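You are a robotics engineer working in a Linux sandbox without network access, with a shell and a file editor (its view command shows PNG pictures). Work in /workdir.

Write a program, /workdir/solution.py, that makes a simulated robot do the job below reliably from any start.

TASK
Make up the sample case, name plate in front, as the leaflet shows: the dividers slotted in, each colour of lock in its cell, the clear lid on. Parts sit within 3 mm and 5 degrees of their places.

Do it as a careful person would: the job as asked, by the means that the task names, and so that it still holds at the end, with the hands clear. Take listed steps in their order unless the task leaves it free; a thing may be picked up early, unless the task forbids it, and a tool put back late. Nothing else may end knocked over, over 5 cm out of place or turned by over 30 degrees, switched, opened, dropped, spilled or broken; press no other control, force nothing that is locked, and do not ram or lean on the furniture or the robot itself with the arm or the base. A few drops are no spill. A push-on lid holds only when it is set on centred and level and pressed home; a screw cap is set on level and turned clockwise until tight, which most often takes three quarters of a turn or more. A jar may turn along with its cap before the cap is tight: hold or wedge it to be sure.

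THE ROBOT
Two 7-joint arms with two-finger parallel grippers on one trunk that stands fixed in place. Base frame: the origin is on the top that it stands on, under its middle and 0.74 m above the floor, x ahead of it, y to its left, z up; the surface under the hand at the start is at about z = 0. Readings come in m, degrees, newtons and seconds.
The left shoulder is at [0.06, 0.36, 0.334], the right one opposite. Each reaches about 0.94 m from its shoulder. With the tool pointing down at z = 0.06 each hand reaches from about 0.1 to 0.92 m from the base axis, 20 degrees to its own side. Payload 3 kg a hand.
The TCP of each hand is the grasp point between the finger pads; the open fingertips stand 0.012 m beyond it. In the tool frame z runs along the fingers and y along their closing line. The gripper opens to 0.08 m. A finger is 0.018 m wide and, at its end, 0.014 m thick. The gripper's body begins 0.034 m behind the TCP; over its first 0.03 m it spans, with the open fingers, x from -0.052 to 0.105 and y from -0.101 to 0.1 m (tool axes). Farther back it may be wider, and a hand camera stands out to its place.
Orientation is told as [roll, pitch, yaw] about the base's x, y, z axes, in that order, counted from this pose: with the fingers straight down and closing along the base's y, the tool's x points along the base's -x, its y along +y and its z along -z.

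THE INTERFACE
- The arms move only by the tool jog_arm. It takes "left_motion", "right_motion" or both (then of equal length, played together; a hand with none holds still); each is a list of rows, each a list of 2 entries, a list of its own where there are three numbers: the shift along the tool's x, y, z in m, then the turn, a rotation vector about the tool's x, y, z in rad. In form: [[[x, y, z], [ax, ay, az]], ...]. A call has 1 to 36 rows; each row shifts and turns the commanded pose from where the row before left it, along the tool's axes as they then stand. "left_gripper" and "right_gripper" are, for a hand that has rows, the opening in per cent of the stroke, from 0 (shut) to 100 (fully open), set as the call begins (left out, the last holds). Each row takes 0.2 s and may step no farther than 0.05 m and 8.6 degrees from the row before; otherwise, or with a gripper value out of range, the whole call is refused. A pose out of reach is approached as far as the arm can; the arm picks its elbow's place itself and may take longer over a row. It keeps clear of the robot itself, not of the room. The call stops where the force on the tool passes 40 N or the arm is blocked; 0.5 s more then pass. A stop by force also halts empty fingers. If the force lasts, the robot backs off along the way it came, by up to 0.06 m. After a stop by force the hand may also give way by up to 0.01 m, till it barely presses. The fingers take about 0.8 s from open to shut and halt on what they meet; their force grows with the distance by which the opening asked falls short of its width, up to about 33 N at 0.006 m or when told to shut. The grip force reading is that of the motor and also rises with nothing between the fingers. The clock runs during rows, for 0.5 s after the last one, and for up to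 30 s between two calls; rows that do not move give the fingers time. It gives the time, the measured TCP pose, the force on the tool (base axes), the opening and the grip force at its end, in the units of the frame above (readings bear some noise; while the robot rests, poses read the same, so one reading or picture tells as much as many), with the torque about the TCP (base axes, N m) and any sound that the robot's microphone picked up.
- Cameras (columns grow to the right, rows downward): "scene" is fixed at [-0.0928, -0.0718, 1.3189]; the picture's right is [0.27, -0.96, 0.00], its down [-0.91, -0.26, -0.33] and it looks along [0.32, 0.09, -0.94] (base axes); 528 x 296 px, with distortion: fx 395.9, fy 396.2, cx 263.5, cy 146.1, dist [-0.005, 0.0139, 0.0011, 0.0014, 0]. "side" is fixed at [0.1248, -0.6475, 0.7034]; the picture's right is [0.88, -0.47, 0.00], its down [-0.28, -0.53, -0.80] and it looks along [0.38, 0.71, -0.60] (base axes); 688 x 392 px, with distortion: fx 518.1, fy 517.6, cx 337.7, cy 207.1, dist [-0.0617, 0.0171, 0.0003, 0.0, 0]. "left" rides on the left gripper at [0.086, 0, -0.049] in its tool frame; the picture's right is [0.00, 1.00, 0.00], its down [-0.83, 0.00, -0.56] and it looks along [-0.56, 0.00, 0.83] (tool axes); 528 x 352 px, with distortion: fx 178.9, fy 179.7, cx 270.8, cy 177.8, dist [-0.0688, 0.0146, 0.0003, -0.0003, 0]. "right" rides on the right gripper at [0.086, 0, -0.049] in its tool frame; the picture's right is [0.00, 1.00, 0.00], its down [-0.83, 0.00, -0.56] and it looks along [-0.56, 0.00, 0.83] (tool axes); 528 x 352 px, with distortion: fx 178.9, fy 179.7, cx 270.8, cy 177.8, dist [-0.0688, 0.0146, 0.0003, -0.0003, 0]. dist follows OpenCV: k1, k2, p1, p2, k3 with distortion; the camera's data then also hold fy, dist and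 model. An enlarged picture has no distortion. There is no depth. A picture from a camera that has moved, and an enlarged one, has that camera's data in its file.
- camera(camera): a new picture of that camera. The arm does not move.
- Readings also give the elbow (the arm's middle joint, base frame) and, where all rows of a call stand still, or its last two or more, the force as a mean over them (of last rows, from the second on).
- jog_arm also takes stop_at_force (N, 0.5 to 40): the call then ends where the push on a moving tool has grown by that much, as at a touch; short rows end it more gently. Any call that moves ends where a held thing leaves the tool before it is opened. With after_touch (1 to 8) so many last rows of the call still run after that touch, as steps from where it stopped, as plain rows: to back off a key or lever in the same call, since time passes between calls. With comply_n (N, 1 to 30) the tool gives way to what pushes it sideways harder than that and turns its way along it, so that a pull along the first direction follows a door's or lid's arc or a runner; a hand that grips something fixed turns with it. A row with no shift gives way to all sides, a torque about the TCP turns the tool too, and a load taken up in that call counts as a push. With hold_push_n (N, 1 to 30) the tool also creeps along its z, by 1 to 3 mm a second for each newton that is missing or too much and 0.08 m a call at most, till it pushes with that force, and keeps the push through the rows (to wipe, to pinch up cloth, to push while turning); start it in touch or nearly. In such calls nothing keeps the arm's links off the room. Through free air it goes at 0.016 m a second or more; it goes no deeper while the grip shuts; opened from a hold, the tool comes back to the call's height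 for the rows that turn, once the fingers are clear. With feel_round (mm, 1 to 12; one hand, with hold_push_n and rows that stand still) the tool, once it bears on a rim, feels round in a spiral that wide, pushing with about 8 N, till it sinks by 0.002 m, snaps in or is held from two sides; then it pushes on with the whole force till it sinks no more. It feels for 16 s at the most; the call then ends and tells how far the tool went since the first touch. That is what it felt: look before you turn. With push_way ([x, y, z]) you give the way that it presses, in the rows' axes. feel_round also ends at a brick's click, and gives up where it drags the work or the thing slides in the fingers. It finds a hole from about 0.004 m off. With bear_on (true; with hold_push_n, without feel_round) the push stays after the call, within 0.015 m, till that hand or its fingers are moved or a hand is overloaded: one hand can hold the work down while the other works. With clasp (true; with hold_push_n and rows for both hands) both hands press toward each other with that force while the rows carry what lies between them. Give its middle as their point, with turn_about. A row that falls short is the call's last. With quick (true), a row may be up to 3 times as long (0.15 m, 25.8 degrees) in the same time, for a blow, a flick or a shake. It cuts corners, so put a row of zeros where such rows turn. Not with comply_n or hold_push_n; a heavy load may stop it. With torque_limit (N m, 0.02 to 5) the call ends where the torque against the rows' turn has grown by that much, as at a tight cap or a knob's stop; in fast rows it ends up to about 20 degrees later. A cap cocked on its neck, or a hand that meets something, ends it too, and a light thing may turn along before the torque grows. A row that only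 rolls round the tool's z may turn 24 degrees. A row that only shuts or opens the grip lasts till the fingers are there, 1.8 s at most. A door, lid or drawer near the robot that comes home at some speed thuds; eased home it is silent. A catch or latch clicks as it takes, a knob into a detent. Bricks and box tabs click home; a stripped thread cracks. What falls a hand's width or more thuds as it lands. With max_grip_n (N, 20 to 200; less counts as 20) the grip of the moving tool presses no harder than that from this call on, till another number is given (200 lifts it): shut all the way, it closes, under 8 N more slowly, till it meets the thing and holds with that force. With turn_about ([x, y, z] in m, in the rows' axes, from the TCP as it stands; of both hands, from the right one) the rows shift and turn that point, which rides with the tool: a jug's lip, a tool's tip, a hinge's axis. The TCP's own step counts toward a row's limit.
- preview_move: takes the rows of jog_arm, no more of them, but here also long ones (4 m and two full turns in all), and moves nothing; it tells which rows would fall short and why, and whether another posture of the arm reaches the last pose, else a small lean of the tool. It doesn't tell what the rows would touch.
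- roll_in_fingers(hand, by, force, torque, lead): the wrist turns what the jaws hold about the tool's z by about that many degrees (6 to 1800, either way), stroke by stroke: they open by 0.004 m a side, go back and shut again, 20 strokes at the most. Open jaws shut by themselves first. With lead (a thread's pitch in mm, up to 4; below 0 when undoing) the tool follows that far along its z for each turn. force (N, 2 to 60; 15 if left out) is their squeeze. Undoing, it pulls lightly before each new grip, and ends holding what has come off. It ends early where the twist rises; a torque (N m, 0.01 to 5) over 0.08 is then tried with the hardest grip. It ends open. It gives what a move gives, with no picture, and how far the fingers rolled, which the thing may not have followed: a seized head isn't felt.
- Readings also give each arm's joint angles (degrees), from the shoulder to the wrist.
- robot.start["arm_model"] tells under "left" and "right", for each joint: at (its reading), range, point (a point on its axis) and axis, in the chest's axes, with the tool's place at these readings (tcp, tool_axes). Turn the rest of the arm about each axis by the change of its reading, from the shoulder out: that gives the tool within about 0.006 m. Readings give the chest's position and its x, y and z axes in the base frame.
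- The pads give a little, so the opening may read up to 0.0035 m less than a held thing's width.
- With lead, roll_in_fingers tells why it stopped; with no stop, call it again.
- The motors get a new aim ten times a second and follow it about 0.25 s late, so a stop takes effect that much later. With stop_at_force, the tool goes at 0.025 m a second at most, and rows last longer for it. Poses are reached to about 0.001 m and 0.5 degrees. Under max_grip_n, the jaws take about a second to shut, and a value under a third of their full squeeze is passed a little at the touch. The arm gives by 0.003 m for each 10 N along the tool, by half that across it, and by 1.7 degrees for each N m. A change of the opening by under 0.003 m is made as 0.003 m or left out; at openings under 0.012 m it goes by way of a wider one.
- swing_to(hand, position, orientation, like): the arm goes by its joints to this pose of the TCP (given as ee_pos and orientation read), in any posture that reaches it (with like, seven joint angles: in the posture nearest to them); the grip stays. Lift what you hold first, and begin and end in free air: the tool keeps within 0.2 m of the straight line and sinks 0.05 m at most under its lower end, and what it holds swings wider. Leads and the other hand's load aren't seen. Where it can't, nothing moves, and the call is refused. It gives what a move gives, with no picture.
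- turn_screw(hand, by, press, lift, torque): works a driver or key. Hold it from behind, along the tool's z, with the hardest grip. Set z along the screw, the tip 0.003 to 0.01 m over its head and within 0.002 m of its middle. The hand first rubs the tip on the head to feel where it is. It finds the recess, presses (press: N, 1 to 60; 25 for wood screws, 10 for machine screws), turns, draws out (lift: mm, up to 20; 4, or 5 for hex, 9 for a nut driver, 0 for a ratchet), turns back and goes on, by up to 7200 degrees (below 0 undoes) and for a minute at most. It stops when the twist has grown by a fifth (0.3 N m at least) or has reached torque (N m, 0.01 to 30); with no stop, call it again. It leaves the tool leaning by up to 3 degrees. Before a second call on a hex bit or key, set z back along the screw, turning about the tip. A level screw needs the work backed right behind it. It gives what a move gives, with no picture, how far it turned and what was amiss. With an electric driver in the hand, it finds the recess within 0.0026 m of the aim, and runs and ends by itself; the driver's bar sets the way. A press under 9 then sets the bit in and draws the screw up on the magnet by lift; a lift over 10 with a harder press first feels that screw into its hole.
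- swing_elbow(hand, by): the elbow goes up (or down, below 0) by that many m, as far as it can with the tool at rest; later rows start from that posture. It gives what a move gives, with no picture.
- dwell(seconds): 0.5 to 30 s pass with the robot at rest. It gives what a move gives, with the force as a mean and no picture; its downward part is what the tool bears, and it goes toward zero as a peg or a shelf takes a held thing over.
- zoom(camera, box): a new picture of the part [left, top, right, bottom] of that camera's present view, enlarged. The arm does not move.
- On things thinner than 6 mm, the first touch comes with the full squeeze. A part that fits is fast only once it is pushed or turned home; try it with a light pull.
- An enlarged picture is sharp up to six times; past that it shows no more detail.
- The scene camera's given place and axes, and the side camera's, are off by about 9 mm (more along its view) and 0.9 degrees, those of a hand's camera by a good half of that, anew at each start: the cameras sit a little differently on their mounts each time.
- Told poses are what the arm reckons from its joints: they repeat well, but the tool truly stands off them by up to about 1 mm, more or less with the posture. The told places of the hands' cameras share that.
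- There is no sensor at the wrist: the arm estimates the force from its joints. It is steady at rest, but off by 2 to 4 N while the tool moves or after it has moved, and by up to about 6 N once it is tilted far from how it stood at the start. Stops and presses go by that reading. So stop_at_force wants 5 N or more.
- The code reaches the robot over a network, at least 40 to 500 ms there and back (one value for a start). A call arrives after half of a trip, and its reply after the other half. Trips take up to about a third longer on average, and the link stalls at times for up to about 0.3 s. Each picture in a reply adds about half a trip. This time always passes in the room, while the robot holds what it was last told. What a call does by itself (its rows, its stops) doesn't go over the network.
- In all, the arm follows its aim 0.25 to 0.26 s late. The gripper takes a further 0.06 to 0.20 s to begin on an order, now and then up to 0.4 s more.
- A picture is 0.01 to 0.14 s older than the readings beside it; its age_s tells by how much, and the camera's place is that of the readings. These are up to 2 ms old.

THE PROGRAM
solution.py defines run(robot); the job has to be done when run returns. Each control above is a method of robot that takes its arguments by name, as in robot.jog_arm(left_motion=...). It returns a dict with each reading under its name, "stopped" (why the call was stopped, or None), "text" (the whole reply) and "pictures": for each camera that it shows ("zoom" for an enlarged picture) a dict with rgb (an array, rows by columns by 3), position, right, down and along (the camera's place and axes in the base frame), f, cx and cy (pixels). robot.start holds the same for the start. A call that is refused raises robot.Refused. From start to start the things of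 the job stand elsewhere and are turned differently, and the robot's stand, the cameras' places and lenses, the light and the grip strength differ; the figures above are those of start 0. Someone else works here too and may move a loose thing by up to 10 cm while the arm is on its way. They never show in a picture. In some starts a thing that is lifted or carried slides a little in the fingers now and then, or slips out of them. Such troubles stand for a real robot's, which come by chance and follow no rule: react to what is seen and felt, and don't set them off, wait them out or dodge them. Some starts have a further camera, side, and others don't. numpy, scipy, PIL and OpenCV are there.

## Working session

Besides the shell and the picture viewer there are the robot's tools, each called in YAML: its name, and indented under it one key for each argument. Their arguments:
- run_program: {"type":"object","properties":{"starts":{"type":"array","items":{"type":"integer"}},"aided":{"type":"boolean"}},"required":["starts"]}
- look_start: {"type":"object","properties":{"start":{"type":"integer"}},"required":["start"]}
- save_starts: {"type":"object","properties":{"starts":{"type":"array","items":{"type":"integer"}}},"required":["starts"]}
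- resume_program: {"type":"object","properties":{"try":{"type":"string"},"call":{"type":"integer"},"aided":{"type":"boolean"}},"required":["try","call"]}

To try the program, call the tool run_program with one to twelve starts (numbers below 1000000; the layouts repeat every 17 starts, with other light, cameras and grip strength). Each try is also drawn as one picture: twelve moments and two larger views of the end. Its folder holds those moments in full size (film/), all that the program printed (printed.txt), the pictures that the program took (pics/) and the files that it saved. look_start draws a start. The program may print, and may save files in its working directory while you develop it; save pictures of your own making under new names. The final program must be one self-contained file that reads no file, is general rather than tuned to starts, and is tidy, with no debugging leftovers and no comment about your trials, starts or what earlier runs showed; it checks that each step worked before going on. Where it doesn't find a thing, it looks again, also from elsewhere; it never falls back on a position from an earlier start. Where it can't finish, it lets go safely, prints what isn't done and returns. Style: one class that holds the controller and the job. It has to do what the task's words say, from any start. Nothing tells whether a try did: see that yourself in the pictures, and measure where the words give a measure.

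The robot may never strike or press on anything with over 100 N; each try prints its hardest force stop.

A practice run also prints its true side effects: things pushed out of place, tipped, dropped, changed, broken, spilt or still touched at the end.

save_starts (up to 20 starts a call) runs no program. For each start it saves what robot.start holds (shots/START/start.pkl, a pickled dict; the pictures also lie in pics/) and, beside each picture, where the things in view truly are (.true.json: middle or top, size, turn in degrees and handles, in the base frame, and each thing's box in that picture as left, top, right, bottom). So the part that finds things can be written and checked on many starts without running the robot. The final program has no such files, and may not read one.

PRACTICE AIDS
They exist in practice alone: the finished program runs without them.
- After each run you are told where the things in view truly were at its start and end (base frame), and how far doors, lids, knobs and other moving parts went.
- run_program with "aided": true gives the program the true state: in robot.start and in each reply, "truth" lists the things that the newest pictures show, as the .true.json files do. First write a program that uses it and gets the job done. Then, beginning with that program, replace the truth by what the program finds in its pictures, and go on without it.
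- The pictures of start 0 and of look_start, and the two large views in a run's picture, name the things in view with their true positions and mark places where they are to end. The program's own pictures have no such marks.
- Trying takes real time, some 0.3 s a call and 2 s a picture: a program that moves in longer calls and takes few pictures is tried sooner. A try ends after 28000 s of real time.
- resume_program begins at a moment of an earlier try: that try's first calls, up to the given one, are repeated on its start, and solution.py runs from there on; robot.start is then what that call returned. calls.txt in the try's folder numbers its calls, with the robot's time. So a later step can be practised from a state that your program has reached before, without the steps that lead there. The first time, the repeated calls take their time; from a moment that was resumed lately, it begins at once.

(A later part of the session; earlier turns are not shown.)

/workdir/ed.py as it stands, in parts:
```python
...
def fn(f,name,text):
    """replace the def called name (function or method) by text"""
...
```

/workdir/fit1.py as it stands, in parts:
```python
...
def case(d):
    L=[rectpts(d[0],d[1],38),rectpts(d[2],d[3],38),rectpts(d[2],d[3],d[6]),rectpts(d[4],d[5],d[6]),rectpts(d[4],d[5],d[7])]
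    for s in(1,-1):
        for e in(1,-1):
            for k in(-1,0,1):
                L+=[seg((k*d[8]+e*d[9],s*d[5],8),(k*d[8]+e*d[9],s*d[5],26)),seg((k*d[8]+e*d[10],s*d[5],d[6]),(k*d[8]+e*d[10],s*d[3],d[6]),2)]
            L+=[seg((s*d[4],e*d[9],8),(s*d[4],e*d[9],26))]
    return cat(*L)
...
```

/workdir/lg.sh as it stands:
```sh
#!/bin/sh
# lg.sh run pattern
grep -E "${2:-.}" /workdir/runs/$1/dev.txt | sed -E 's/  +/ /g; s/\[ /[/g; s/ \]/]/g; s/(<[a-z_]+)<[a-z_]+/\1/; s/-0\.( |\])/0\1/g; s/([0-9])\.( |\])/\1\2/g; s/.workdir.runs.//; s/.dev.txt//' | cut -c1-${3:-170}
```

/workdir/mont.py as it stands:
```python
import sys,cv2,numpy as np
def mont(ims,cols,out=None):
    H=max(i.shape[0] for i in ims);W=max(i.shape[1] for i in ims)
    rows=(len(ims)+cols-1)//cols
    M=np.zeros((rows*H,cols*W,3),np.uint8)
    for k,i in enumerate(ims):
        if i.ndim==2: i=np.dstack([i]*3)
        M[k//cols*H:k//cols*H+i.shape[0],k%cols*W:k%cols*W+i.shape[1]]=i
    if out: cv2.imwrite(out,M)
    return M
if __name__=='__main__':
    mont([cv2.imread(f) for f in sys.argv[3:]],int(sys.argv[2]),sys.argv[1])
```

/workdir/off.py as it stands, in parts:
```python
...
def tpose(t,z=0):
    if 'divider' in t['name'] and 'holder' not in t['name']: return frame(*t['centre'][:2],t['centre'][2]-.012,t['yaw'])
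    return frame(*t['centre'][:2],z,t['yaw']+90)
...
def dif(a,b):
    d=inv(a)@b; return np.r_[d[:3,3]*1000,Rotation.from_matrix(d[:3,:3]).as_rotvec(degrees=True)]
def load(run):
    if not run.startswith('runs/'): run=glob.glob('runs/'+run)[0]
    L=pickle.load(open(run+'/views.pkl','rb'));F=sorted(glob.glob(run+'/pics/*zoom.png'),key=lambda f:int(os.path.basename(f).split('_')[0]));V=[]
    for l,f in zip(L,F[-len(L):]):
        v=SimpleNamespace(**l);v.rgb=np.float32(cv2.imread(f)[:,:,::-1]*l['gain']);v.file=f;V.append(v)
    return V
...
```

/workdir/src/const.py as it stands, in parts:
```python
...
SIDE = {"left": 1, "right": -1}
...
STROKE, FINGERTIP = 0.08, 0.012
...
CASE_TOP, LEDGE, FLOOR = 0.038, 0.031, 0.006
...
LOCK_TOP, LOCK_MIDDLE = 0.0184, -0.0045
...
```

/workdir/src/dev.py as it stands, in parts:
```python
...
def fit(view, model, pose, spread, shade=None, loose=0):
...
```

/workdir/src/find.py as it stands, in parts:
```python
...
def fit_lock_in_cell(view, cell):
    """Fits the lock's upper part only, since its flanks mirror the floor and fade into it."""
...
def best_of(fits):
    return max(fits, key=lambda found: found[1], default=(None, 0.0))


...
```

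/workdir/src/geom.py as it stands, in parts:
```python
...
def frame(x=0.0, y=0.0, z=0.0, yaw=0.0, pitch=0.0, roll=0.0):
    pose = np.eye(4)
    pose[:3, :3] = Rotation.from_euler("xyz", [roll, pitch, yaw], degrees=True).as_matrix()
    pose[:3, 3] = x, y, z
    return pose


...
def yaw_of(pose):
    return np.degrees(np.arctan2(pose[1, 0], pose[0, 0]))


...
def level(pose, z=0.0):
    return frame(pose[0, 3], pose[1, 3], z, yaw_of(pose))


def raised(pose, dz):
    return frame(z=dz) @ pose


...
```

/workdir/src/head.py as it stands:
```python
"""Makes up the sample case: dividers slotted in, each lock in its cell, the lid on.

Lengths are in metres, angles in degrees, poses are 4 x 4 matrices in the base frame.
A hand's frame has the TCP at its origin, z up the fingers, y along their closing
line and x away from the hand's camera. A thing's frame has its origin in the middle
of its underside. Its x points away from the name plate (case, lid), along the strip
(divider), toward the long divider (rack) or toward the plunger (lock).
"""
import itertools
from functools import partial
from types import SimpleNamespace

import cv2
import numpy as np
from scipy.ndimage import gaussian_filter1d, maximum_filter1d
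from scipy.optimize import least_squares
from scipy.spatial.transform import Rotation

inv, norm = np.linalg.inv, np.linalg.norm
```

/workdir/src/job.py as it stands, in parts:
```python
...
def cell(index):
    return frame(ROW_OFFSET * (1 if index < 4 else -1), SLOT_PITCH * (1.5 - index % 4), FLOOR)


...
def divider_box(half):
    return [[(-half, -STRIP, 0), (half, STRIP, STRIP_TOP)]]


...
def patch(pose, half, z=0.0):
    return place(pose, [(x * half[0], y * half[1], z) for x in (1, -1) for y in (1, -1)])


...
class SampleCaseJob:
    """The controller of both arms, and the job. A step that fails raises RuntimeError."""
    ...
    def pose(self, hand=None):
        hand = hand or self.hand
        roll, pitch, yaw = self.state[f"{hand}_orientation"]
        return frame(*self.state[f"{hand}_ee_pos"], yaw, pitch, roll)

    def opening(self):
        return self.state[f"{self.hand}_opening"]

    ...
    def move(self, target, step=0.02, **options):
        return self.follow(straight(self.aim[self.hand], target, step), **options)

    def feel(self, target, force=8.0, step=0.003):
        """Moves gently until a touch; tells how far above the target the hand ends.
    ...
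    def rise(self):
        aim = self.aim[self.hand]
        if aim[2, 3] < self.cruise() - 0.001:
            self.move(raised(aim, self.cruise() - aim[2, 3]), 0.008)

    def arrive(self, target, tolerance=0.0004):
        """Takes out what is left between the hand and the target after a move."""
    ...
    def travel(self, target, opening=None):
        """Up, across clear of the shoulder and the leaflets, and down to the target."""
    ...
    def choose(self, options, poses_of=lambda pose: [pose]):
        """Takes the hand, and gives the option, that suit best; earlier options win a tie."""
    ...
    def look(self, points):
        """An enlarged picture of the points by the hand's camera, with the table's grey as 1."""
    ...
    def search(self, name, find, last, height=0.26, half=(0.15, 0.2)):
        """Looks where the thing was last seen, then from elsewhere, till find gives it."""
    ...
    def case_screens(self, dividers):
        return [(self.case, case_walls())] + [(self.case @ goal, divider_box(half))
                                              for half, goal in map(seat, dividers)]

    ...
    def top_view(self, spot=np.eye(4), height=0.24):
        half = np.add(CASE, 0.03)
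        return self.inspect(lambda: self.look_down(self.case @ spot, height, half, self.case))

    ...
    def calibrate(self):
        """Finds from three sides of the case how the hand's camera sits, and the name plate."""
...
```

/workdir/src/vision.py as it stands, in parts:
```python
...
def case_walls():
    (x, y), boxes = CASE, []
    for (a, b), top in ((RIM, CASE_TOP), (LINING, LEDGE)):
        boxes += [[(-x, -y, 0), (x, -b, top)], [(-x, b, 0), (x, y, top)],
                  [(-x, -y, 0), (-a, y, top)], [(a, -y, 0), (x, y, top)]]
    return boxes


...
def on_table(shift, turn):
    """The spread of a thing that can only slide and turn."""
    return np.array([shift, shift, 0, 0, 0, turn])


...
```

```bash
cd /workdir && ./lg.sh 018_start37 'cell|slide|feel|STOP|TROUBLE|STEP' 150 | tail -120; python3 off.py 018_start37 71 79 81 83 87 91
```

```text
[47 t1803] feel tip_in<centre_lock -0.6 [-0.2 -0.2 -0.6 0 -0.1 -0.1] [-0.8, 0.2, 0.5]
[47 t1813] STOP follow<move stopped in row 8 (right hand): the force on the tool changed by as much as was asked; the commanded pose now l [0.2319, 0.
[47 t1817] STOP follow<move stopped in row 2 (right hand): the force on the tool changed by as much as was asked; the commanded pose now l [0.2322, 0.
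[47 t1820] feel slide<tip_in 5.7 [-0.1 -0.7 5.7 0.1 0.4 -0.1] [-0.2, -1.5, -0.3]
[47 t1821] slide [0 0 0 0 0 0]
[49 t1824] colour_in_cell [2.9 -0.5]
[49 t1824] cell [8.2 -0.5 0.8] 0.52 blu err [1.6 0.2 -8] 0.8 tilt 29
[49 t1830] STOP follow<move stopped in row 7 (right hand): the force on the tool changed by as much as was asked; the commanded pose now l [0.2405, 0.
[49 t1833] STOP follow<move stopped in row 3 (right hand): the force on the tool changed by as much as was asked; the commanded pose now l [0.2406, 0.
[49 t1836] feel slide<nudge 9.1 [0.5 -0.1 9.1 0.1 -0.2 -0.2] [0.7, 0.0, 0.5]
[49 t1838] slide [-8.2 0.6 0 0 0 -0.8]
[49 t1842] feel tip_in<centre_lock -0.1 [-0.3 0.3 -0.1 -0.3 -0.1 0.2] [1.3, -0.5, 0.6]
[49 t1849] STOP follow<move stopped in row 8 (right hand): the force on the tool changed by as much as was asked; the commanded pose now l [0.232, 0.0
[49 t1853] STOP follow<move stopped in row 2 (right hand): the force on the tool changed by as much as was asked; the commanded pose now l [0.2322, 0.
[49 t1856] feel slide<tip_in 5.6 [0.3 0.2 5.6 0.1 0.1 0] [1.0, -0.7, 0.7]
[49 t1858] slide [0 0 0 0 0 0]
[51 t1861] colour_in_cell [3.1 0]
[51 t1861] cell [8.1 -0.4 -1.2] 0.55 blu err [1.5 -0.1 -8] -1.2 tilt 29
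[51 t1868] STOP follow<move stopped in row 7 (right hand): the force on the tool changed by as much as was asked; the commanded pose now l [0.2393, 0.
[51 t1872] STOP follow<move stopped in row 3 (right hand): the force on the tool changed by as much as was asked; the commanded pose now l [0.2397, 0.
[51 t1875] feel slide<nudge 9.1 [-0.4 0.4 9.1 0.1 -0.1 0] [-0.4, 0.2, -0.4]
[51 t1876] slide [-8.1 0.2 0 0 0 1.2]
[51 t1880] feel tip_in<centre_lock -0.6 [0.6 -0.4 -0.6 0 0.3 0] [-0.5, -1.7, -0.1]
[51 t1888] STOP follow<move stopped in row 8 (right hand): the force on the tool changed by as much as was asked; the commanded pose now l [0.2311, 0.
[51 t1892] STOP follow<move stopped in row 2 (right hand): the force on the tool changed by as much as was asked; the commanded pose now l [0.2313, 0.
[51 t1895] feel slide<tip_in 5.2 [-0.7 0.2 5.2 -0.1 -0.2 0] [0.8, 0.1, -0.6]
[51 t1896] slide [0 0 0 0 0 0]
[51 t1896] TROUBLE the lock does not stay in the middle of its cell right 
[53 t1900] colour_in_cell [3.1 -0.4]
[53 t1900] cell [8.3 -0.3 1.5] 0.56 blu err [1.9 0.3 -8] 1.5 tilt 29
[53 t1905] STOP follow<move stopped in row 7 (right hand): the force on the tool changed by as much as was asked; the commanded pose now l [0.2405, 0.
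[53 t1909] STOP follow<move stopped in row 3 (right hand): the force on the tool changed by as much as was asked; the commanded pose now l [0.2405, 0.
[53 t1911] feel slide<nudge 9.2 [0.2 0.8 9.2 -0.1 0 -0.1] [-0.5, 0.2, 0.4]
[53 t1913] slide [-8.3 0.6 0 0 0 -1.5]
[53 t1917] feel tip_in<centre_lock -0.3 [-0.1 0.4 -0.3 0 -0.1 0.2] [0.4, -0.2, -1.1]
[53 t1927] STOP follow<move stopped in row 8 (right hand): the force on the tool changed by as much as was asked; the commanded pose now l [0.2322, 0.
[53 t1931] STOP follow<move stopped in row 2 (right hand): the force on the tool changed by as much as was asked; the commanded pose now l [0.2324, 0.
[53 t1934] feel slide<tip_in 5.8 [0.2 -0.6 5.8 0 -0.1 0.2] [0.1, -1.2, 1.1]
[53 t1935] slide [0 0 0 0 0 0]
[55 t1938] colour_in_cell [3.3 -0.4]
[55 t1938] cell [8.6 -0.4 0.7] 0.50 blu err [2.3 0.1 -8] 0.6 tilt 29
[55 t1943] STOP follow<move stopped in row 7 (right hand): the force on the tool changed by as much as was asked; the commanded pose now l [0.2413, 0.
[55 t1947] STOP follow<move stopped in row 3 (right hand): the force on the tool changed by as much as was asked; the commanded pose now l [0.2413, 0.
[55 t1950] feel slide<nudge 9.6 [0.6 0.4 9.6 -0.1 0.1 0.3] [-0.1, 0.1, 0.5]
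[55 t1952] slide [-8.6 0.6 0 0 0 -0.7]
[55 t1956] feel tip_in<centre_lock -0.9 [0.1 -0.6 -0.9 0.1 -0.1 -0.3] [0.5, -0.4, 0.2]
[55 t1966] STOP follow<move stopped in row 8 (right hand): the force on the tool changed by as much as was asked; the commanded pose now l [0.2323, 0.
[55 t1970] STOP follow<move stopped in row 2 (right hand): the force on the tool changed by as much as was asked; the commanded pose now l [0.2324, 0.
[55 t1972] feel slide<tip_in 5.2 [0.1 -0.2 5.2 0.2 -0.1 -0.3] [0.9, 0.0, 0.4]
[55 t1974] slide [0 0 0 0 0 0]
[57 t1977] colour_in_cell [-3.4 -0.2]
[57 t1977] cell [7.4 -0.5 -0.8] 0.53 blu err [2.1 -0.1 -7] -0.8 tilt 25
[57 t1985] STOP follow<move stopped in row 7 (right hand): the force on the tool changed by as much as was asked; the commanded pose now l [0.2395, 0.
[57 t1990] feel slide<nudge 0.1 [-0.5 -0.1 0.1 -0.3 -0.2 0] [-0.5, -0.4, 0.7]
[57 t1991] STOP follow<move stopped in row 4 (right hand): the force on the tool passed its limit at 40 N (the readings are from after the [0.2366, 0.
[57 t1996] slide [-7.4 0.4 0 0 0 0.8]
[59 t1999] colour_in_cell [-6.6 -0.7]
[59 t1999] cell [3.2 -0.7 0.7] 0.87 blu err [0.9 0.2 0] -0.3 tilt 0
[59 t2009] feel slide<nudge -0.8 [-0.1 -0.1 -0.8 -0.1 -0.1 -0.2] [0.2, -0.3, -0.4]
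[59 t2014] slide [-3.2 0.8 0 0 0 -0.7]
[61 t2017] colour_in_cell [-7.2 -0.4]
[61 t2017] cell [2.5 -0.6 0] 0.86 blu err [1 -0.3 0] -0.1 tilt 0
[61 t2025] feel slide<nudge 0.2 [0 0.1 0.2 -0.3 -0.2 0.1] [-0.4, -1.8, 0.1]
[61 t2030] slide [-2.5 0.6 0 0 0 0]
[63 t2033] colour_in_cell [-7.8 -0.2]
[63 t2033] cell [2.1 -0.5 -0.5] 0.83 blu err [0.7 -0.2 0] -0.5 tilt 0
[63 t2040] feel slide<nudge 0.0 [0.1 0.2 0 0 -0.1 0.2] [0.5, 0.3, -0.9]
[63 t2045] slide [-2.1 0.4 0 0 0 0.5]
[65 t2048] colour_in_cell [-7.8 -0.2]
[65 t2048] cell [1.6 -0.4 0.1] 0.86 blu err [1.3 -0.1 0] 0.0 tilt 0
[65 t2048] STEP lay in the blue lock True
[67 t2083] feel grasp<fetch_lock 0.9 [0.1 -0.5 0.9 0.3 -0.1 -0.1] [1.1, -0.4, -0.3]
[69 t2096] feel lay_lock<attempt -0.2 [-0.2 -0.2 -0.2 -0.1 -0.1 0] [1.4, 0.2, -0.2]
[71 t2103] colour_in_cell [-3.5 0.9]
[71 t2103] cell [5.7 0.7 -0.4] 0.58 bla err [0.5 1 0] -0.3 tilt 0
[71 t2113] feel slide<nudge 0.4 [-0.3 -0.2 0.4 -0.2 -0.1 0] [1.4, -0.7, 1.1]
[71 t2114] STOP follow<move stopped in row 3 (left hand): the force on the tool passed its limit at 40 N (the readings are from after the [0.2482, -0.
[71 t2118] slide [-5.7 -0.7 0 0 0 0.4]
[73 t2121] colour_in_cell [-4.3 0.8]
[73 t2121] cell [4.6 0.4 0.5] 0.60 bla err [0.4 0.6 0] 0.6 tilt 0
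[73 t2131] feel slide<nudge -0.1 [-0.5 -0.5 -0.1 0.2 -0.1 0.1] [1.0, -1.2, 0.8]
[73 t2136] slide [-4.6 -0.3 0 0 0 -0.5]
[75 t2139] colour_in_cell [-5.9 0.3]
[75 t2139] cell [3.2 1.1 -3.1] 0.46 bla err [0.9 1.1 0] -3.0 tilt 0
[75 t2148] feel slide<nudge -0.8 [0.1 -0.5 -0.8 -0.2 0 -0.1] [0.7, 0.0, 0.8]
[75 t2152] slide [-3.1 -1.5 0 0 0 3.1]
[77 t2155] colour_in_cell [-7.2 -0.1]
[77 t2155] cell [1.8 -0.7 4.4] 0.58 bla err [0.5 -0.6 0] 1.6 tilt 0
[77 t2163] feel slide<nudge 0.1 [0.8 0 0.1 -0.2 -0.1 0.1] [1.1, 0.4, 1.4]
[77 t2168] slide [-1.7 1.2 0 0 0 -4.4]
[79 t2171] colour_in_cell [-8 0.4]
[79 t2171] cell [3.9 1.9 5.1] 0.48 bla err [3.5 2.9 0] 6.2 tilt 0
[79 t2181] feel slide<nudge 0.2 [-0.2 -0.5 0.2 0.1 0.1 0.2] [0.5, -0.7, 0.7]
[79 t2186] slide [-4.1 -1.2 0 0 0 -5.1]
[81 t2189] colour_in_cell [-9.3 -0.2]
[81 t2189] cell [2.5 2.7 -1.8] 0.39 bla err [2.7 4.4 0] 4.2 tilt 0
[81 t2195] feel tip_in<centre_lock 0.3 [-0.2 -1.1 0.3 -0.1 -0.2 0.4] [0.1, 0.5, 0.8]
[81 t2208] feel slide<tip_in 0.3 [0.1 -0.6 0.3 0 0.2 0.4] [1.6, -0.9, 2.0]
[81 t2212] slide [0 0 0 0 0 0]
[83 t2215] colour_in_cell [-9.4 -0.1]
[83 t2215] cell [3.5 1.4 1.4] 0.44 bla err [3.9 3.2 0] 7.5 tilt 0
[83 t2221] feel tip_in<centre_lock -0.8 [-0.2 -0.7 -0.8 -0.1 0.2 0.4] [0.4, 0.1, 1.8]
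[83 t2233] feel slide<tip_in -0.5 [0.2 0.4 -0.5 -0.2 -0.2 -0.1] [0.7, -0.7, 0.3]
[83 t2237] slide [0 0 0 0 0 0]
[83 t2237] TROUBLE the lock does not stay in the middle of its cell left 
[85 t2240] colour_in_cell [-9.3 -0.1]
[85 t2240] cell [-0.6 -1.9 -3.7] 0.52 bla err [0.3 -0.5 0] 2.3 tilt 0
[85 t2250] feel slide<nudge -0.3 [0.1 0.2 -0.3 -0.2 -0.3 0.2] [-0.2, -0.2, -0.3]
[85 t2255] slide [0.4 1.7 0 0 0 3.7]
[87 t2258] colour_in_cell [-9.2 0.1]
[87 t2258] cell [3.8 1.8 0.7] 0.45 bla err [4.2 3.8 0] 4.7 tilt 0
[87 t2268] feel slide<nudge -0.3 [0.4 0.2 -0.3 0 -0.1 -0.1] [0.5, -0.4, 0.0]
[87 t2272] slide [-3.8 -1.7 0 0 0 -0.7]
[89 t2275] colour_in_cell [-11.1 -1.2]
[89 t2275] cell [-2.4 -3 -2.9] 0.53 bla err [0.6 0.3 0] 2.1 tilt 0
[89 t2283] feel slide<nudge 0.1 [0.4 -0.4 0.1 0.2 0 0.1] [0.5, -0.7, 1.6]
[89 t2288] slide [2.1 2.9 0 0 0 2.9]
[91 t2290] colour_in_cell [-9.6 0.6]
[91 t2290] cell [-0.8 -1.1 -0.4] 0.55 bla err [0.8 -0.6 0] 1.6 tilt 0
[91 t2290] STEP lay in the black lock True
```

View /workdir/v/a.png

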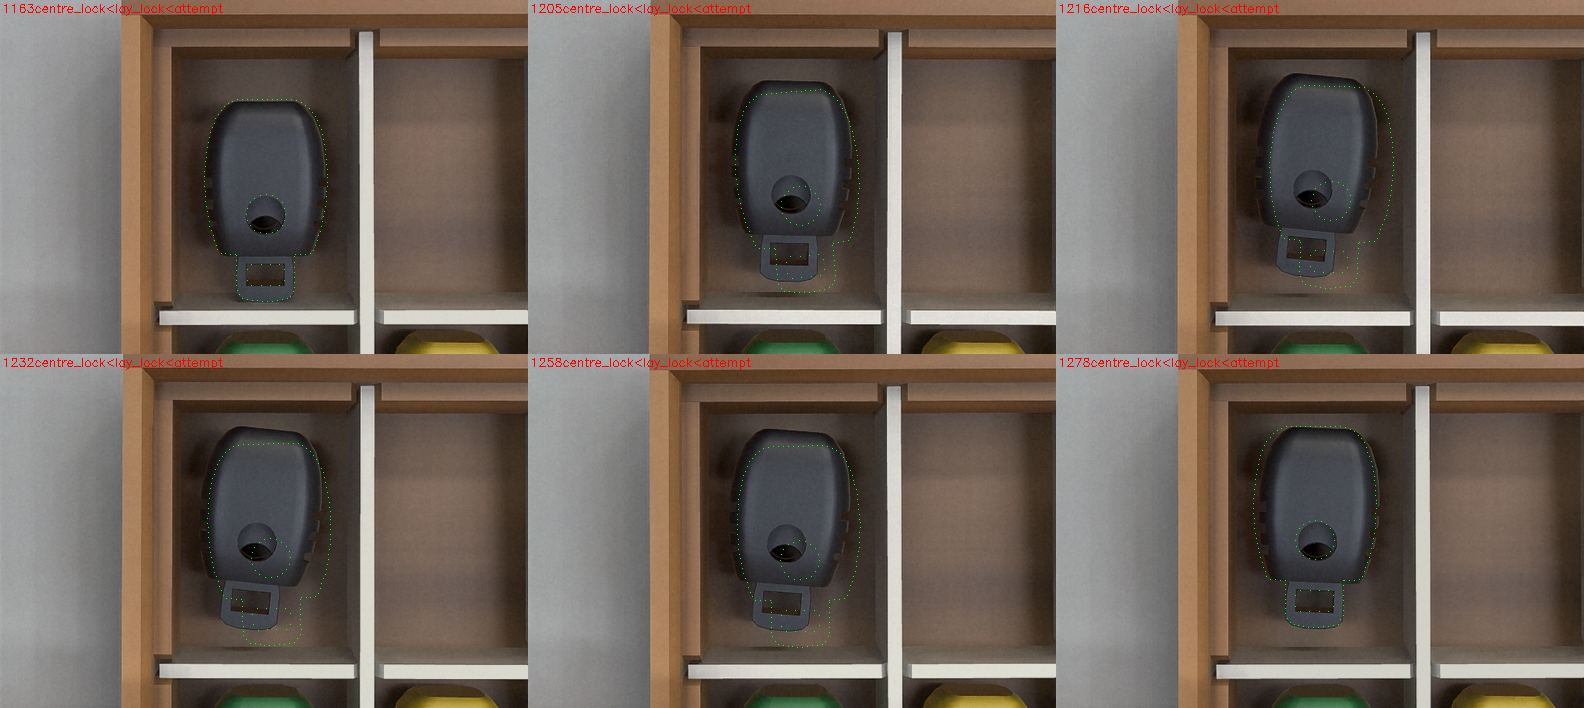

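```bash
cd /workdir && grep -n "40 N" runs/018_start37/dev.txt | cut -c1-300; ls runs/018_start37; grep -n -i "limit\|40" runs/018_start37/calls.txt | grep -i "stop" | head -5 | cut -c1-400; tail -5 runs/018_start37/calls.txt | cut -c1-300; grep -l "40 N" runs/*/dev.txt
cat > t9.py <<'E'
from off import *
import sys
exec(open('src/job.py').read().split('class Sample')[0])
V=load('018_start37')
def screens(case): return [(case, case_walls())] + [(case @ goal, divider_box(half)) for half, goal in map(seat, range(4))]
for i,v in enumerate(V):
    if not v.tag.startswith('centre_lock'): continue
    goal=v.fits[-1][1]; v.screens[1:]=screens(v.case)
    t=min([t for t in v.truth if 'sample lock' in t['name']],key=lambda t:norm(t['centre'][:2]-goal[:2,3]))
    T=tpose(t,FLOOR); t0=time.time()
    p,q=best_of(fit(v,lock_model,goal@frame(yaw=y),on_table(.008,10)) for y in (0,-18,18))
    print(i,t['name'][:4],t['tilt'],dif(goal,T)[[0,1,5]],'err',dif(T,p)[[0,1,5]],round(q,2),'old',dif(T,v.fits[-1][2])[[0,1,5]],round(v.fits[-1][3],2),round(time.time()-t0,1))
E
python3 t9.py
```

```text
313:[57 t1991] STOP follow<move<slide stopped in row 4 (right hand): the force on the tool passed its limit at 40 N (the readings are from after the [0.2366, 0.0296, 0.0363] [0.6, -0.8, 0.2] 0.0001
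345:[71 t2114] STOP follow<move<slide stopped in row 3 (left hand): the force on the tool passed its limit at 40 N (the readings are from after the  [0.2482, -0.1028, 0.0363] [0.8, -0.2, 1.8] 0.0004
calls.txt
dev.txt
film
film.png
pics
printed.txt
solution.py
views.pkl
1207 2287.5 s jog_arm
1208 2290.4 s jog_arm
1209 2290.6 s zoom
1210 2291.0 s zoom
1211 2298.3 s jog_arm
runs/018_start37/dev.txt
11 blue 32 [ 9.59 -1.03 -1.27] err [-3.57 -1.11 26.46] 0.4 old [-1.62 -0.07 -1.88] 0.29 0.3
13 blue 31 [ 8.54 -0.71 -0.29] err [-3.45  0.36 -7.12] 0.41 old [-1.48  0.17  1.07] 0.33 0.2
15 blue 30 [ 7.46  0.1  -0.26] err [ 1.61 -0.72 -0.77] 0.49 old [ 1.89 -0.17  1.57] 0.55 0.3
17 blue 30 [ 7.51  0.05 -0.22] err [ 1.34 -0.76 -0.86] 0.51 old [ 1.47 -0.25  1.76] 0.53 0.3
19 blue 30 [7.42 0.26 0.76] err [ 1.47 -0.04  1.45] 0.6 old [ 1.6  -0.47 -1.32] 0.5 0.3
21 blue 30 [7.46 0.06 0.74] err [1.59 0.09 0.9 ] 0.56 old [ 1.62 -0.34 -1.89] 0.49 0.3
23 blue 30 [ 7.34  0.08 -0.22] err [-3.2  -0.25 -7.06] 0.44 old [ 2.38 -0.55 -0.82] 0.52 0.2
25 blue 29 [ 6.2  -0.04 -0.17] err [ 1.86 -0.69 -0.91] 0.54 old [ 1.8  -0.17  1.72] 0.54 0.2
27 blue 29 [ 6.09  0.11 -0.18] err [ 2.01 -0.91 -1.09] 0.53 old [ 2.1  -0.44  1.4 ] 0.57 0.3
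29 blue 29 [ 6.08  0.15 -0.15] err [ 2.05 -0.82 -1.02] 0.55 old [ 1.94 -0.36  1.45] 0.6 0.2
31 blue 29 [ 6.19 -0.08 -0.19] err [ 2.06 -0.55 -0.97] 0.51 old [ 2.1  -0.41 -0.93] 0.49 0.2
33 blue 29 [ 7.05 -0.19 -0.14] err [ 1.21 -0.5  -1.  ] 0.54 old [ 1.24 -0.33 -0.99] 0.51 0.2
35 blue 29 [ 6.97 -0.01 -0.13] err [ 1.24 -0.84 -1.46] 0.51 old [ 1.23 -0.32  1.07] 0.57 0.3
37 blue 29 [ 6.92 -0.14 -0.09] err [ 1.42 -0.61 -1.31] 0.5 old [ 1.19 -0.14  1.41] 0.55 0.3
39 blue 29 [ 6.64 -0.1  -0.08] err [ 1.52 -0.33  1.07] 0.58 old [ 2.39 -0.48  0.71] 0.57 0.3
41 blue 29 [ 6.71 -0.14 -0.05] err [ 1.59 -0.86 -1.31] 0.52 old [ 2.47 -0.57 -0.21] 0.59 0.3
43 blue 29 [ 6.6  -0.26 -0.04] err [ 1.48 -0.13  1.53] 0.57 old [ 2.59 -0.26  0.84] 0.57 0.3
45 blue 29 [ 6.47 -0.17 -0.05] err [ 1.72 -0.41 -0.96] 0.52 old [1.62 0.1  1.64] 0.61 0.3
47 blue 29 [ 6.53 -0.12 -0.05] err [ 1.77 -0.61 -1.08] 0.51 old [ 1.99 -0.11  1.36] 0.53 0.3
49 blue 29 [ 6.61 -0.52  0.02] err [ 1.51 -0.29 -1.05] 0.53 old [1.63 0.06 0.78] 0.52 0.3
51 blue 29 [ 6.57 -0.22 -0.  ] err [1.44 0.2  1.38] 0.6 old [ 1.52 -0.21 -1.16] 0.55 0.2
53 blue 29 [ 6.38 -0.39  0.01] err [1.91 0.16 1.41] 0.6 old [1.97 0.13 1.5 ] 0.56 0.3
55 blue 29 [ 6.29 -0.29  0.04] err [ 2.05 -0.03  0.99] 0.62 old [ 2.28 -0.14  0.61] 0.5 0.3
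57 blue 25 [ 5.3  -0.25  0.05] err [ 1.9  -0.33 -0.91] 0.55 old [ 2.07 -0.27 -0.82] 0.53 0.2
59 blue 0 [ 2.3  -0.83  1.05] err [ 0.9   0.11 -0.45] 0.94 old [ 0.92  0.08 -0.34] 0.87 0.3
61 blue 0 [ 1.52 -0.14  0.03] err [ 0.98 -0.39 -0.13] 0.93 old [ 0.98 -0.42 -0.05] 0.86 0.3
63 blue 0 [ 1.43 -0.18  0.04] err [ 0.66 -0.36 -0.41] 0.96 old [ 0.69 -0.3  -0.51] 0.83 0.3
65 blue 0 [ 0.37 -0.16  0.06] err [ 1.24 -0.2  -0.01] 0.93 old [ 1.26 -0.19  0.02] 0.86 0.3
71 blac 0 [ 5.17 -0.3  -0.06] err [ 0.9   0.85 -0.05] 0.78 old [ 0.56  0.96 -0.3 ] 0.58 0.3
73 blac 0 [ 4.15 -0.12 -0.07] err [ 0.71  0.63 -0.05] 0.83 old [0.47 0.52 0.55] 0.6 0.3
75 blac 0 [ 2.21  0.09 -0.06] err [ 1.4   0.14 -0.51] 0.82 old [ 0.98  0.98 -3.03] 0.46 0.3
77 blac 0 [ 1.36 -0.09  2.84] err [ 0.88  0.15 -0.78] 0.82 old [ 0.45 -0.66  1.59] 0.58 0.3
79 blac 0 [ 0.08 -0.59 -1.05] err [ 1.24  0.7  -0.16] 0.87 old [3.74 2.6  6.17] 0.48 0.2
81 blac 0 [-0.66 -1.43 -6.05] err [0.51 0.18 0.1 ] 0.83 old [2.66 4.43 4.24] 0.39 0.2
83 blac 0 [-0.63 -1.45 -6.03] err [0.48 0.18 0.01] 0.79 old [3.81 3.3  7.47] 0.44 0.3
85 blac 0 [-0.89 -1.44 -6.04] err [ 0.69  0.25 -0.02] 0.79 old [ 0.33 -0.46  2.33] 0.52 0.3
87 blac 0 [-0.7  -1.56 -4.05] err [ 0.7   0.82 -0.73] 0.78 old [4.25 3.72 4.75] 0.45 0.3
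89 blac 0 [-2.95 -3.25 -5.05] err [ 0.91  0.96 -0.17] 0.8 old [0.56 0.31 2.13] 0.53 0.3
91 blac 0 [-1.54 -0.43 -2.06] err [ 1.14  0.16 -0.76] 0.82 old [ 0.75 -0.62  1.63] 0.55 0.3
```

```bash
cd /workdir && awk '$2>2095 && $2<2125' runs/018_start37/calls.txt; cat runs/018_start37/printed.txt | tail; ls runs/018_start37/film; grep -h "slide<nudge" runs/01[45]*/dev.txt | wc -l; grep -h STOP runs/01[45]*/dev.txt | grep -v "changed by as much" | cut -c1-200 | head
```

```text
1091 2096.2 s jog_arm
1092 2098.1 s jog_arm
1093 2099.4 s jog_arm
1094 2102.7 s jog_arm
1095 2102.8 s zoom
1096 2103.2 s zoom
1097 2106.6 s jog_arm
1098 2107.9 s jog_arm
1099 2109.1 s jog_arm
1100 2110.4 s jog_arm
1101 2112.7 s jog_arm
1102 2114.0 s jog_arm
1103 2115.2 s jog_arm
1104 2116.8 s dwell
1105 2118.5 s jog_arm
1106 2121.4 s jog_arm
1107 2121.6 s zoom
1108 2122.0 s zoom
lay in the blue lock: the lock does not stay in the middle of its cell
lay in the blue lock: the lock does not stay in the middle of its cell
lay in the blue lock: the lock does not stay in the middle of its cell
lay in the black lock: the lock does not stay in the middle of its cell
The case is made up.
13 worst mm 272.8 deg 10 tilt 0
00_0s.png
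01_50s.png
02_137s.png
03_216s.png
04_338s.png
05_528s.png
06_813s.png
07_1008s.png
08_1241s.png
09_1530s.png
10_1884s.png
11_2298s.png
0
[9 t92] STOP follow<travel<park stopped in row 8 (right hand): the arm was blocked (hand on something outside); the commanded pose is now the  [0.5346, 0.0258, 0.3212] [0.2, 0.1, -0.8] 0.0
[9 t97] STOP follow<travel<park stopped in row 5 (right hand): the arm was blocked; the commanded pose is now the measured one [0.5577, -0.044, 0.323] [-0.3, 0.1, 0.2] 0.0
[9 t100] STOP follow<travel<park stopped in row 3 (right hand): the arm was blocked; the commanded pose is now the measured one [0.5481, -0.0658, 0.3231] [-1.5, -1.2, -1.7] 0.0
```

```bash
cd /workdir && grep -h "feel slide<" runs/01[345]*/dev.txt | wc -l; cd src && cat head.py const.py geom.py vision.py find.py job.py > ../solution.py && cat >> ../solution.py <<'E'

def run(robot):
    np.set_printoptions(precision=1, suppress=True, linewidth=200)
    j = SampleCaseJob(robot); j.hand='left'
    j.state.update(robot.dwell(seconds=.5)); j.aim = {h: j.pose(h) for h in SIDE}
    def rep(tag): print(tag, j.aim['left'][:3,3]*1000, j.pose()[:3,3]*1000, j.state['left_contact_force'], j.opening(), (j.state['stopped'] or '')[:200])
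    def tr():
        T=robot.camera(camera='left')['truth']; print([(t['centre'],t['yaw'],t['tilt']) for t in T if 'black' in t['name']])
    rep('start'); tr()
    touch=level(j.pose(), FLOOR+LOCK_TOP+FINGERTIP)
    j.move(raised(touch,.002),.003,rest=2); rep('+2')
    for k in range(10):
        j.move(raised(j.aim['left'],-.0005),rest=2); rep('down')
    for k in range(10):
        j.move(frame(-.0005)@j.aim['left'],rest=2); rep('back')
    j.rise(); tr()
E
```

```text
177
```

resume_program:
  try: "018_start37"
  call: 1100
  aided: true

```text
start 37: the program ran to its end; ended at 2142 s after 25 calls; force stops 1, the hardest at 40 N; side effects: none; picture: runs/019_start37/film.png
truly, at the start (base frame, m): sample case middle [0.27, -0.037, 0.019], turned -84.0 degrees; long divider middle [0.49, 0.22, 0.017], turned -91.0 degrees; short divider middle [0.394, 0.222, 0.017], turned -91.0 degrees; short divider middle [0.426, 0.221, 0.017], turned -91.0 degrees; short divider middle [0.458, 0.22, 0.017], turned -91.0 degrees; red sample lock middle [0.493, -0.023, 0.009], turned -93.0 degrees; orange sample lock middle [0.405, -0.075, 0.009], turned -97.0 degrees; yellow sample lock middle [0.489, -0.19, 0.009], turned 21.0 degrees; green sample lock middle [0.407, 0.05, 0.009], turned -63.0 degrees; blue sample lock middle [0.385, -0.183, 0.009], turned -51.0 degrees; purple sample lock middle [0.493, -0.116, 0.009], turned -75.0 degrees; white sample lock middle [0.412, -0.014, 0.009], turned -77.0 degrees; black sample lock middle [0.485, 0.061, 0.009], turned -69.0 degrees; clear case lid middle [0.287, 0.189, 0.012], turned -86.0 degrees; sample leaflet middle [0.641, 0.076, 0.133], turned -90.0 degrees; lock leaflet middle [0.639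, -0.42, 0.133], turned -90.0 degrees
truly, at the end (base frame, m): sample case middle [0.272, -0.034, 0.019], turned -85.0 degrees; long divider middle [0.273, -0.033, 0.018], turned -85.0 degrees; short divider middle [0.268, 0.011, 0.018], turned -175.0 degrees; short divider middle [0.272, -0.034, 0.018], turned -175.0 degrees; short divider middle [0.276, -0.078, 0.018], turned -175.0 degrees; red sample lock middle [0.298, 0.035, 0.015], turned -84.0 degrees; orange sample lock middle [0.301, -0.009, 0.015], turned -85.0 degrees; yellow sample lock middle [0.305, -0.054, 0.015], turned -86.0 degrees; green sample lock middle [0.31, -0.098, 0.015], turned -85.0 degrees; blue sample lock middle [0.237, 0.03, 0.015], turned -85.0 degrees; purple sample lock middle [0.493, -0.116, 0.009], turned -75.0 degrees; white sample lock middle [0.412, -0.014, 0.009], turned -77.0 degrees; black sample lock middle [0.251, -0.101, 0.015], turned -85.0 degrees; clear case lid middle [0.287, 0.189, 0.012], turned -86.0 degrees; large housing middle [0.275, -0.27, 0.018], turned -76.0 degrees; large housing middle [0.245, -0.335, 0.018], turned -99.0 degrees
start [ 249.5 -102.9   60.3] [ 249.5 -102.9   60.3] [0.3, -0.7, 0.3] 0.0 
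[([0.253, -0.099, 0.022], -76.0, 25)]
+2 [ 249.5 -102.9   38.4] [ 249.9 -102.7   38.7] [0.5, -0.9, 0.3] 0.0 
down [ 249.5 -102.9   37.9] [ 249.9 -102.7   38.7] [0.5, -0.9, 0.4] 0.0 
down [ 249.5 -102.9   37.4] [ 250.  -102.7   37.6] [1.2, -2.0, 0.7] 0.0 
down [ 249.5 -102.9   36.9] [ 249.9 -102.7   37.6] [1.2, -1.9, 0.7] 0.0 
down [ 249.5 -102.9   36.4] [ 250.  -102.5   36.5] [1.2, -1.6, 0.5] 0.0 
down [ 249.5 -102.9   35.9] [ 249.9 -102.5   36.5] [1.2, -1.5, 0.5] 0.0 
down [ 249.5 -102.9   35.4] [ 249.9 -102.6   36. ] [0.5, -1.6, 2.0] 0.0 
down [ 249.5 -102.9   34.9] [ 249.9 -102.6   36. ] [0.4, -2.0, 2.1] 0.0 
down [ 249.5 -102.9   34.4] [ 249.9 -102.6   36. ] [0.4, -1.3, 3.5] 0.0 
down [ 249.5 -102.9   33.9] [ 249.9 -102.6   36. ] [-0.2, -0.3, 6.4] 0.0 
down [ 249.5 -102.9   33.4] [ 249.9 -102.6   36. ] [0.0, -0.4, 6.3] 0.0 
back [ 249.  -102.9   33.4] [ 250.  -102.7   36. ] [-0.1, -0.4, 6.3] 0.0 
back [ 248.5 -102.9   33.4] [ 249.8 -102.7   36. ] [2.1, -1.7, 5.8] 0.0 
back [ 248.  -102.9   33.4] [ 249.8 -102.7   36. ] [2.1, -1.7, 5.9] 0.0 
back [ 247.5 -102.9   33.4] [ 249.5 -103.1   36.2] [4.0, 0.5, 6.5] 0.0 
back [ 247.  -102.9   33.4] [ 249.5 -103.1   36.1] [4.0, 0.5, 6.6] 0.0 
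back [ 246.5 -102.9   33.4] [ 249.3 -103.1   36.2] [4.6, 0.7, 6.6] 0.0 
back [ 246.  -102.9   33.4] [ 248.2 -102.9   36.2] [5.6, 0.4, 5.8] 0.0 
back [ 245.5 -102.9   33.4] [ 248.2 -102.9   36.2] [5.4, 0.5, 5.8] 0.0 
back [ 245.  -102.9   33.4] [ 247.1 -103.    36.3] [5.7, -0.5, 6.3] 0.0 
back [ 244.5 -102.9   33.4] [ 247.1 -103.    36.3] [5.5, -0.4, 6.3] 0.0 
[([0.251, -0.101, 0.015], -85.0, 0)]
```

```bash
cd /workdir && cat > t10.py <<'E'
import re,glob,numpy as np,sys
np.set_printoptions(precision=1,suppress=True,linewidth=200)
R=[]
for f in sorted(sum([glob.glob(f'runs/{a}*/dev.txt') for a in sys.argv[1:]],[])):
    last=None;pend=False
    for l in open(f):
        m=re.search(r'\] cell \[(.*?)\] ([\d.]+) (\w+) err',l)
        if m:
            cur=(m[3],np.array(m[1].split(),float),float(m[2]))
            if pend and last[0]==cur[0] and cur[0]!='bla' and last[2]>.65: R.append(np.r_[last[1],cur[1]])
            last=cur;pend=False
        elif re.search(r'feel slide<(centre|nudge)',l): pend=last is not None
        elif 'STEP' in l: pend=False
R=np.array(R);R=R[np.argsort(R[:,0])]
print(len(R))
for r in R: print(r[:3],'->',r[3:])
E
python3 t10.py 013 014 015 | sed -E 's/  +/ /g' | paste - - | column -t -s$'\t'
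```

```text
bash: column: command not found
```

```bash
cd /workdir && python3 t10.py 013 014 015 | sed -E 's/  +/ /g; s/\[ ?//g; s/ ?\]//g' | awk 'NR%2==1' | paste - - - 
```

```text
102	-2.7 -1.2 -6.2 -> -1.4 -0.6 -0.3	-1.8 -2.4 -3.9 -> -0.5 0.1 -1.3
-1.7 0.4 -0.3 -> -1.7 0.5 -0.4	-1.3 0.2 0.8 -> -0.8 0.2 1.	-1.2 -0.6 -0.2 -> -0.8 -0.5 0.2
-0.9 -0.1 2. -> -0.5 -0.1 1.	-0.6 0.6 -2.1 -> -0.3 0.1 -1.3	-0.4 1.5 -1.4 -> -0.2 0.4 -0.1
-0.2 -0.1 -2.4 -> -0.2 -0.1 -1.8	-0.1 -0.3 -4.3 -> -0.1 -0.8 -1.3	0. -0.8 -3.9 -> -0.1 -0.3 -4.3
0.2 2.1 11.2 -> 0.4 0.9 3.4	0.4 0.6 -2.1 -> 0.3 -0.3 1.5	0.4 0.9 3.4 -> 0.7 0.4 0.4
0.6 1.6 -1.6 -> 0.3 0.6 -0.3	0.6 0.3 2.8 -> 0.6 0.2 1.3	0.8 1.2 -1.9 -> 0.5 1.3 -0.6
0.9 -1.2 1.8 -> 0.7 -1. 0.5	1.1 -0.2 2.4 -> 0.8 0.4 -1.2	1.3 -0.3 -0. -> 0.9 -0.4 -0.
1.3 0.1 0.1 -> 0.9 0.2 0.2	1.3 0.2 -0.9 -> 0.6 -0.4 0.3	1.4 0. 0.1 -> 0.7 -0.2 1.2
1.4 -0.7 -0. -> 1.4 -0.4 -0.1	1.4 -0.5 -0.2 -> 1. -0.5 0.1	1.5 -0.1 -0.2 -> 1.2 -0.2 0.1
1.5 0.2 0.3 -> 1.1 -0.1 0.4	1.6 -0.1 0.1 -> 1.3 0.1 -0.9	1.6 1. -1.6 -> 1.1 -0.2 2.4
1.7 -0.2 0.1 -> 0.9 0.2 0.2	1.7 0.3 1.2 -> 1.1 0. 0.1	1.8 0.4 -0.6 -> 1. 0.1 -0.4
2. 1.7 21.3 -> 0.7 -0.9 0.6	2. -0.5 0.2 -> 1.4 -0.5 -0.2	2.1 0.4 0.1 -> 1.5 0.1 -0.1
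2.2 -0.3 0.1 -> 1.7 -0.2 0.2	2.4 -0.1 0.1 -> 1.5 -0. 0.2	2.6 0.1 0.1 -> 1.5 0.2 0.4
2.8 -0.4 0. -> 2.4 -0.1 0.1	2.9 -0.4 4.4 -> 1.1 -0.6 0.3	3.2 -0.1 0.6 -> 2. -0.5 0.2
3.3 0.1 0.1 -> 2.2 -0.3 0.1	3.5 1.6 6. -> 2. -0.1 0.5	3.8 -1.5 1.5 -> 0.8 -0.9 0.3
3.9 0.6 1.2 -> 2.3 0.3 0.1	4.1 0.5 0. -> 2.6 0.1 0.1	4.2 0.2 -1.5 -> 3.2 -0.3 0.2
4.4 0.5 0.1 -> 1.3 0. 0.1	4.7 -0.6 -0.1 -> 2.8 -0.4 0.	5. -1.8 1. -> 1.9 -1. 0.4
5.7 -0.7 -1.8 -> 3.7 -0.2 -0.9		
```

```bash
cd /workdir && python3 - <<'E'
from ed import *
fn('src/find.py','against_floor','')
fn('src/find.py','fit_lock_in_cell','''def fit_lock_in_cell(view, cell):
    return best_of(fit(view, lock_model, cell @ frame(yaw=yaw), on_table(0.008, 10))
                   for yaw in (0, -18, 18))
''')
E
cat ed.py; grep -n -B3 -A3 "def plan_view" src/find.py; cd src && cat head.py const.py geom.py vision.py find.py job.py > ../solution.py && cat >> ../solution.py <<'E'

def run(robot):
    np.set_printoptions(precision=1, suppress=True, linewidth=200)
    robot.start = dict(robot.start, pictures={h: robot.camera(camera=h)['pictures'][h] for h in ['left']})
    j = SampleCaseJob(robot); j.hand='left'
    j.state.update(robot.dwell(seconds=.5)); j.aim = {h: j.pose(h) for h in SIDE}
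    j.feel(level(j.pose(),.0365)); j.rise()
    j.case=frame(.272,-.034,0,5); j.calibrate()
    def see():
        j.top_view(cell(7),.21); g=j.case@cell(7); v=j.look(patch(g,(.04,.03),LOCK_TOP)); v.screens[1:]=j.case_screens(range(4)); return fit_lock_in_cell(v,g)[0]
    def d(a,b):
        e=inv(a)@b; return np.r_[e[:2,3]*1000,yaw_of(e)]
    lock=see()
    for depth,comp,step,x in [(.0018,0,.003,.004),(.0018,0,.003,-.001),(.0018,1,.003,.004),(.0018,1,.003,-.001),(.003,1,.003,.004),(.003,1,.003,-.001),(.001,1,.003,.004),(.001,1,.003,-.001),(.0018,1,.001,.004),(.0018,1,.001,-.001),(.005,1,.003,.004),(.005,1,.003,-.001)]:
        spot=frame(LOCK_MIDDLE,0,LOCK_TOP+FINGERTIP); spot=j.choose([spot,spot@frame(yaw=180)],lambda s:[lock@s])
        touch,end=lock@spot,j.case@cell(7)@frame(x)@spot
        j.travel(raised(touch,.028),0.); j.arrive(raised(touch,.024),.0005); j.feel(raised(touch,.002))
        j.move(raised(touch,-depth),.0015,stop_at_force=25); p0=j.pose(); f0=j.state['left_contact_force']
        j.move(raised(end,-depth),step,stop_at_force=20,rest=2); p1=j.pose()
        if comp: j.move(frame(*(end-j.pose())[:2,3])@j.aim['left'],step,stop_at_force=20,rest=2)
        p2=j.pose(); f2=j.state['left_contact_force']
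        if comp: j.move(level(j.pose(),j.aim['left'][2,3]),rest=1)
        j.rise(); new=see()
        print(depth,comp,step,'cmd',d(touch,end),'hand',d(p0,p1),d(p0,p2),'lock',d(lock@spot,new@spot),f0,f2); lock=new
E
```

```text
def rep(f,*pairs):
    p='/workdir/src/'+f+'.py';s=open(p).read()
    for a,b in zip(pairs[::2],pairs[1::2]):
        assert s.count(a)==1,(s.count(a),a)
        s=s.replace(a,b)
    open(p,'w').write(s)
def fn(f,name,text):
    """replace the def called name (function or method) by text"""
    import re
    p='/workdir/src/'+f+'.py';s=open(p).read()
    m=re.search(r'^( *)def '+name+r'\(',s,re.M);ind=len(m.group(1));L=s[m.start():].split('\n');n=1
    while n<len(L) and (not L[n].strip() or len(L[n])-len(L[n].lstrip())>ind): n+=1
    while not L[n-1].strip(): n-=1
    rest='\n'.join(L[n:])
    open(p,'w').write(s[:m.start()]+(text.strip('\n')+'\n'+rest if text else rest.lstrip('\n')))
42-    return ramp((view.rgb - floor) @ weights, 0, way @ weights)
43-
44-
45:def plan_view(view, image, around, reach, z, cell):
46-    """The image as seen from above at the height z, and the place of each of its pixels."""
47-    steps = np.arange(-round(reach / cell), round(reach / cell) + 1) * cell
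48-    x, y = np.meshgrid(around[0] + steps, around[1] + steps, indexing="ij")Traceback (most recent call last):
  File "<stdin>", line 2, in <module>
  File "/workdir/ed.py", line 10, in fn
    p='/workdir/src/'+f+'.py';s=open(p).read()
                                ~~~~^^^
FileNotFoundError: [Errno 2] No such file or directory: '/workdir/src/src/find.py.py'
```

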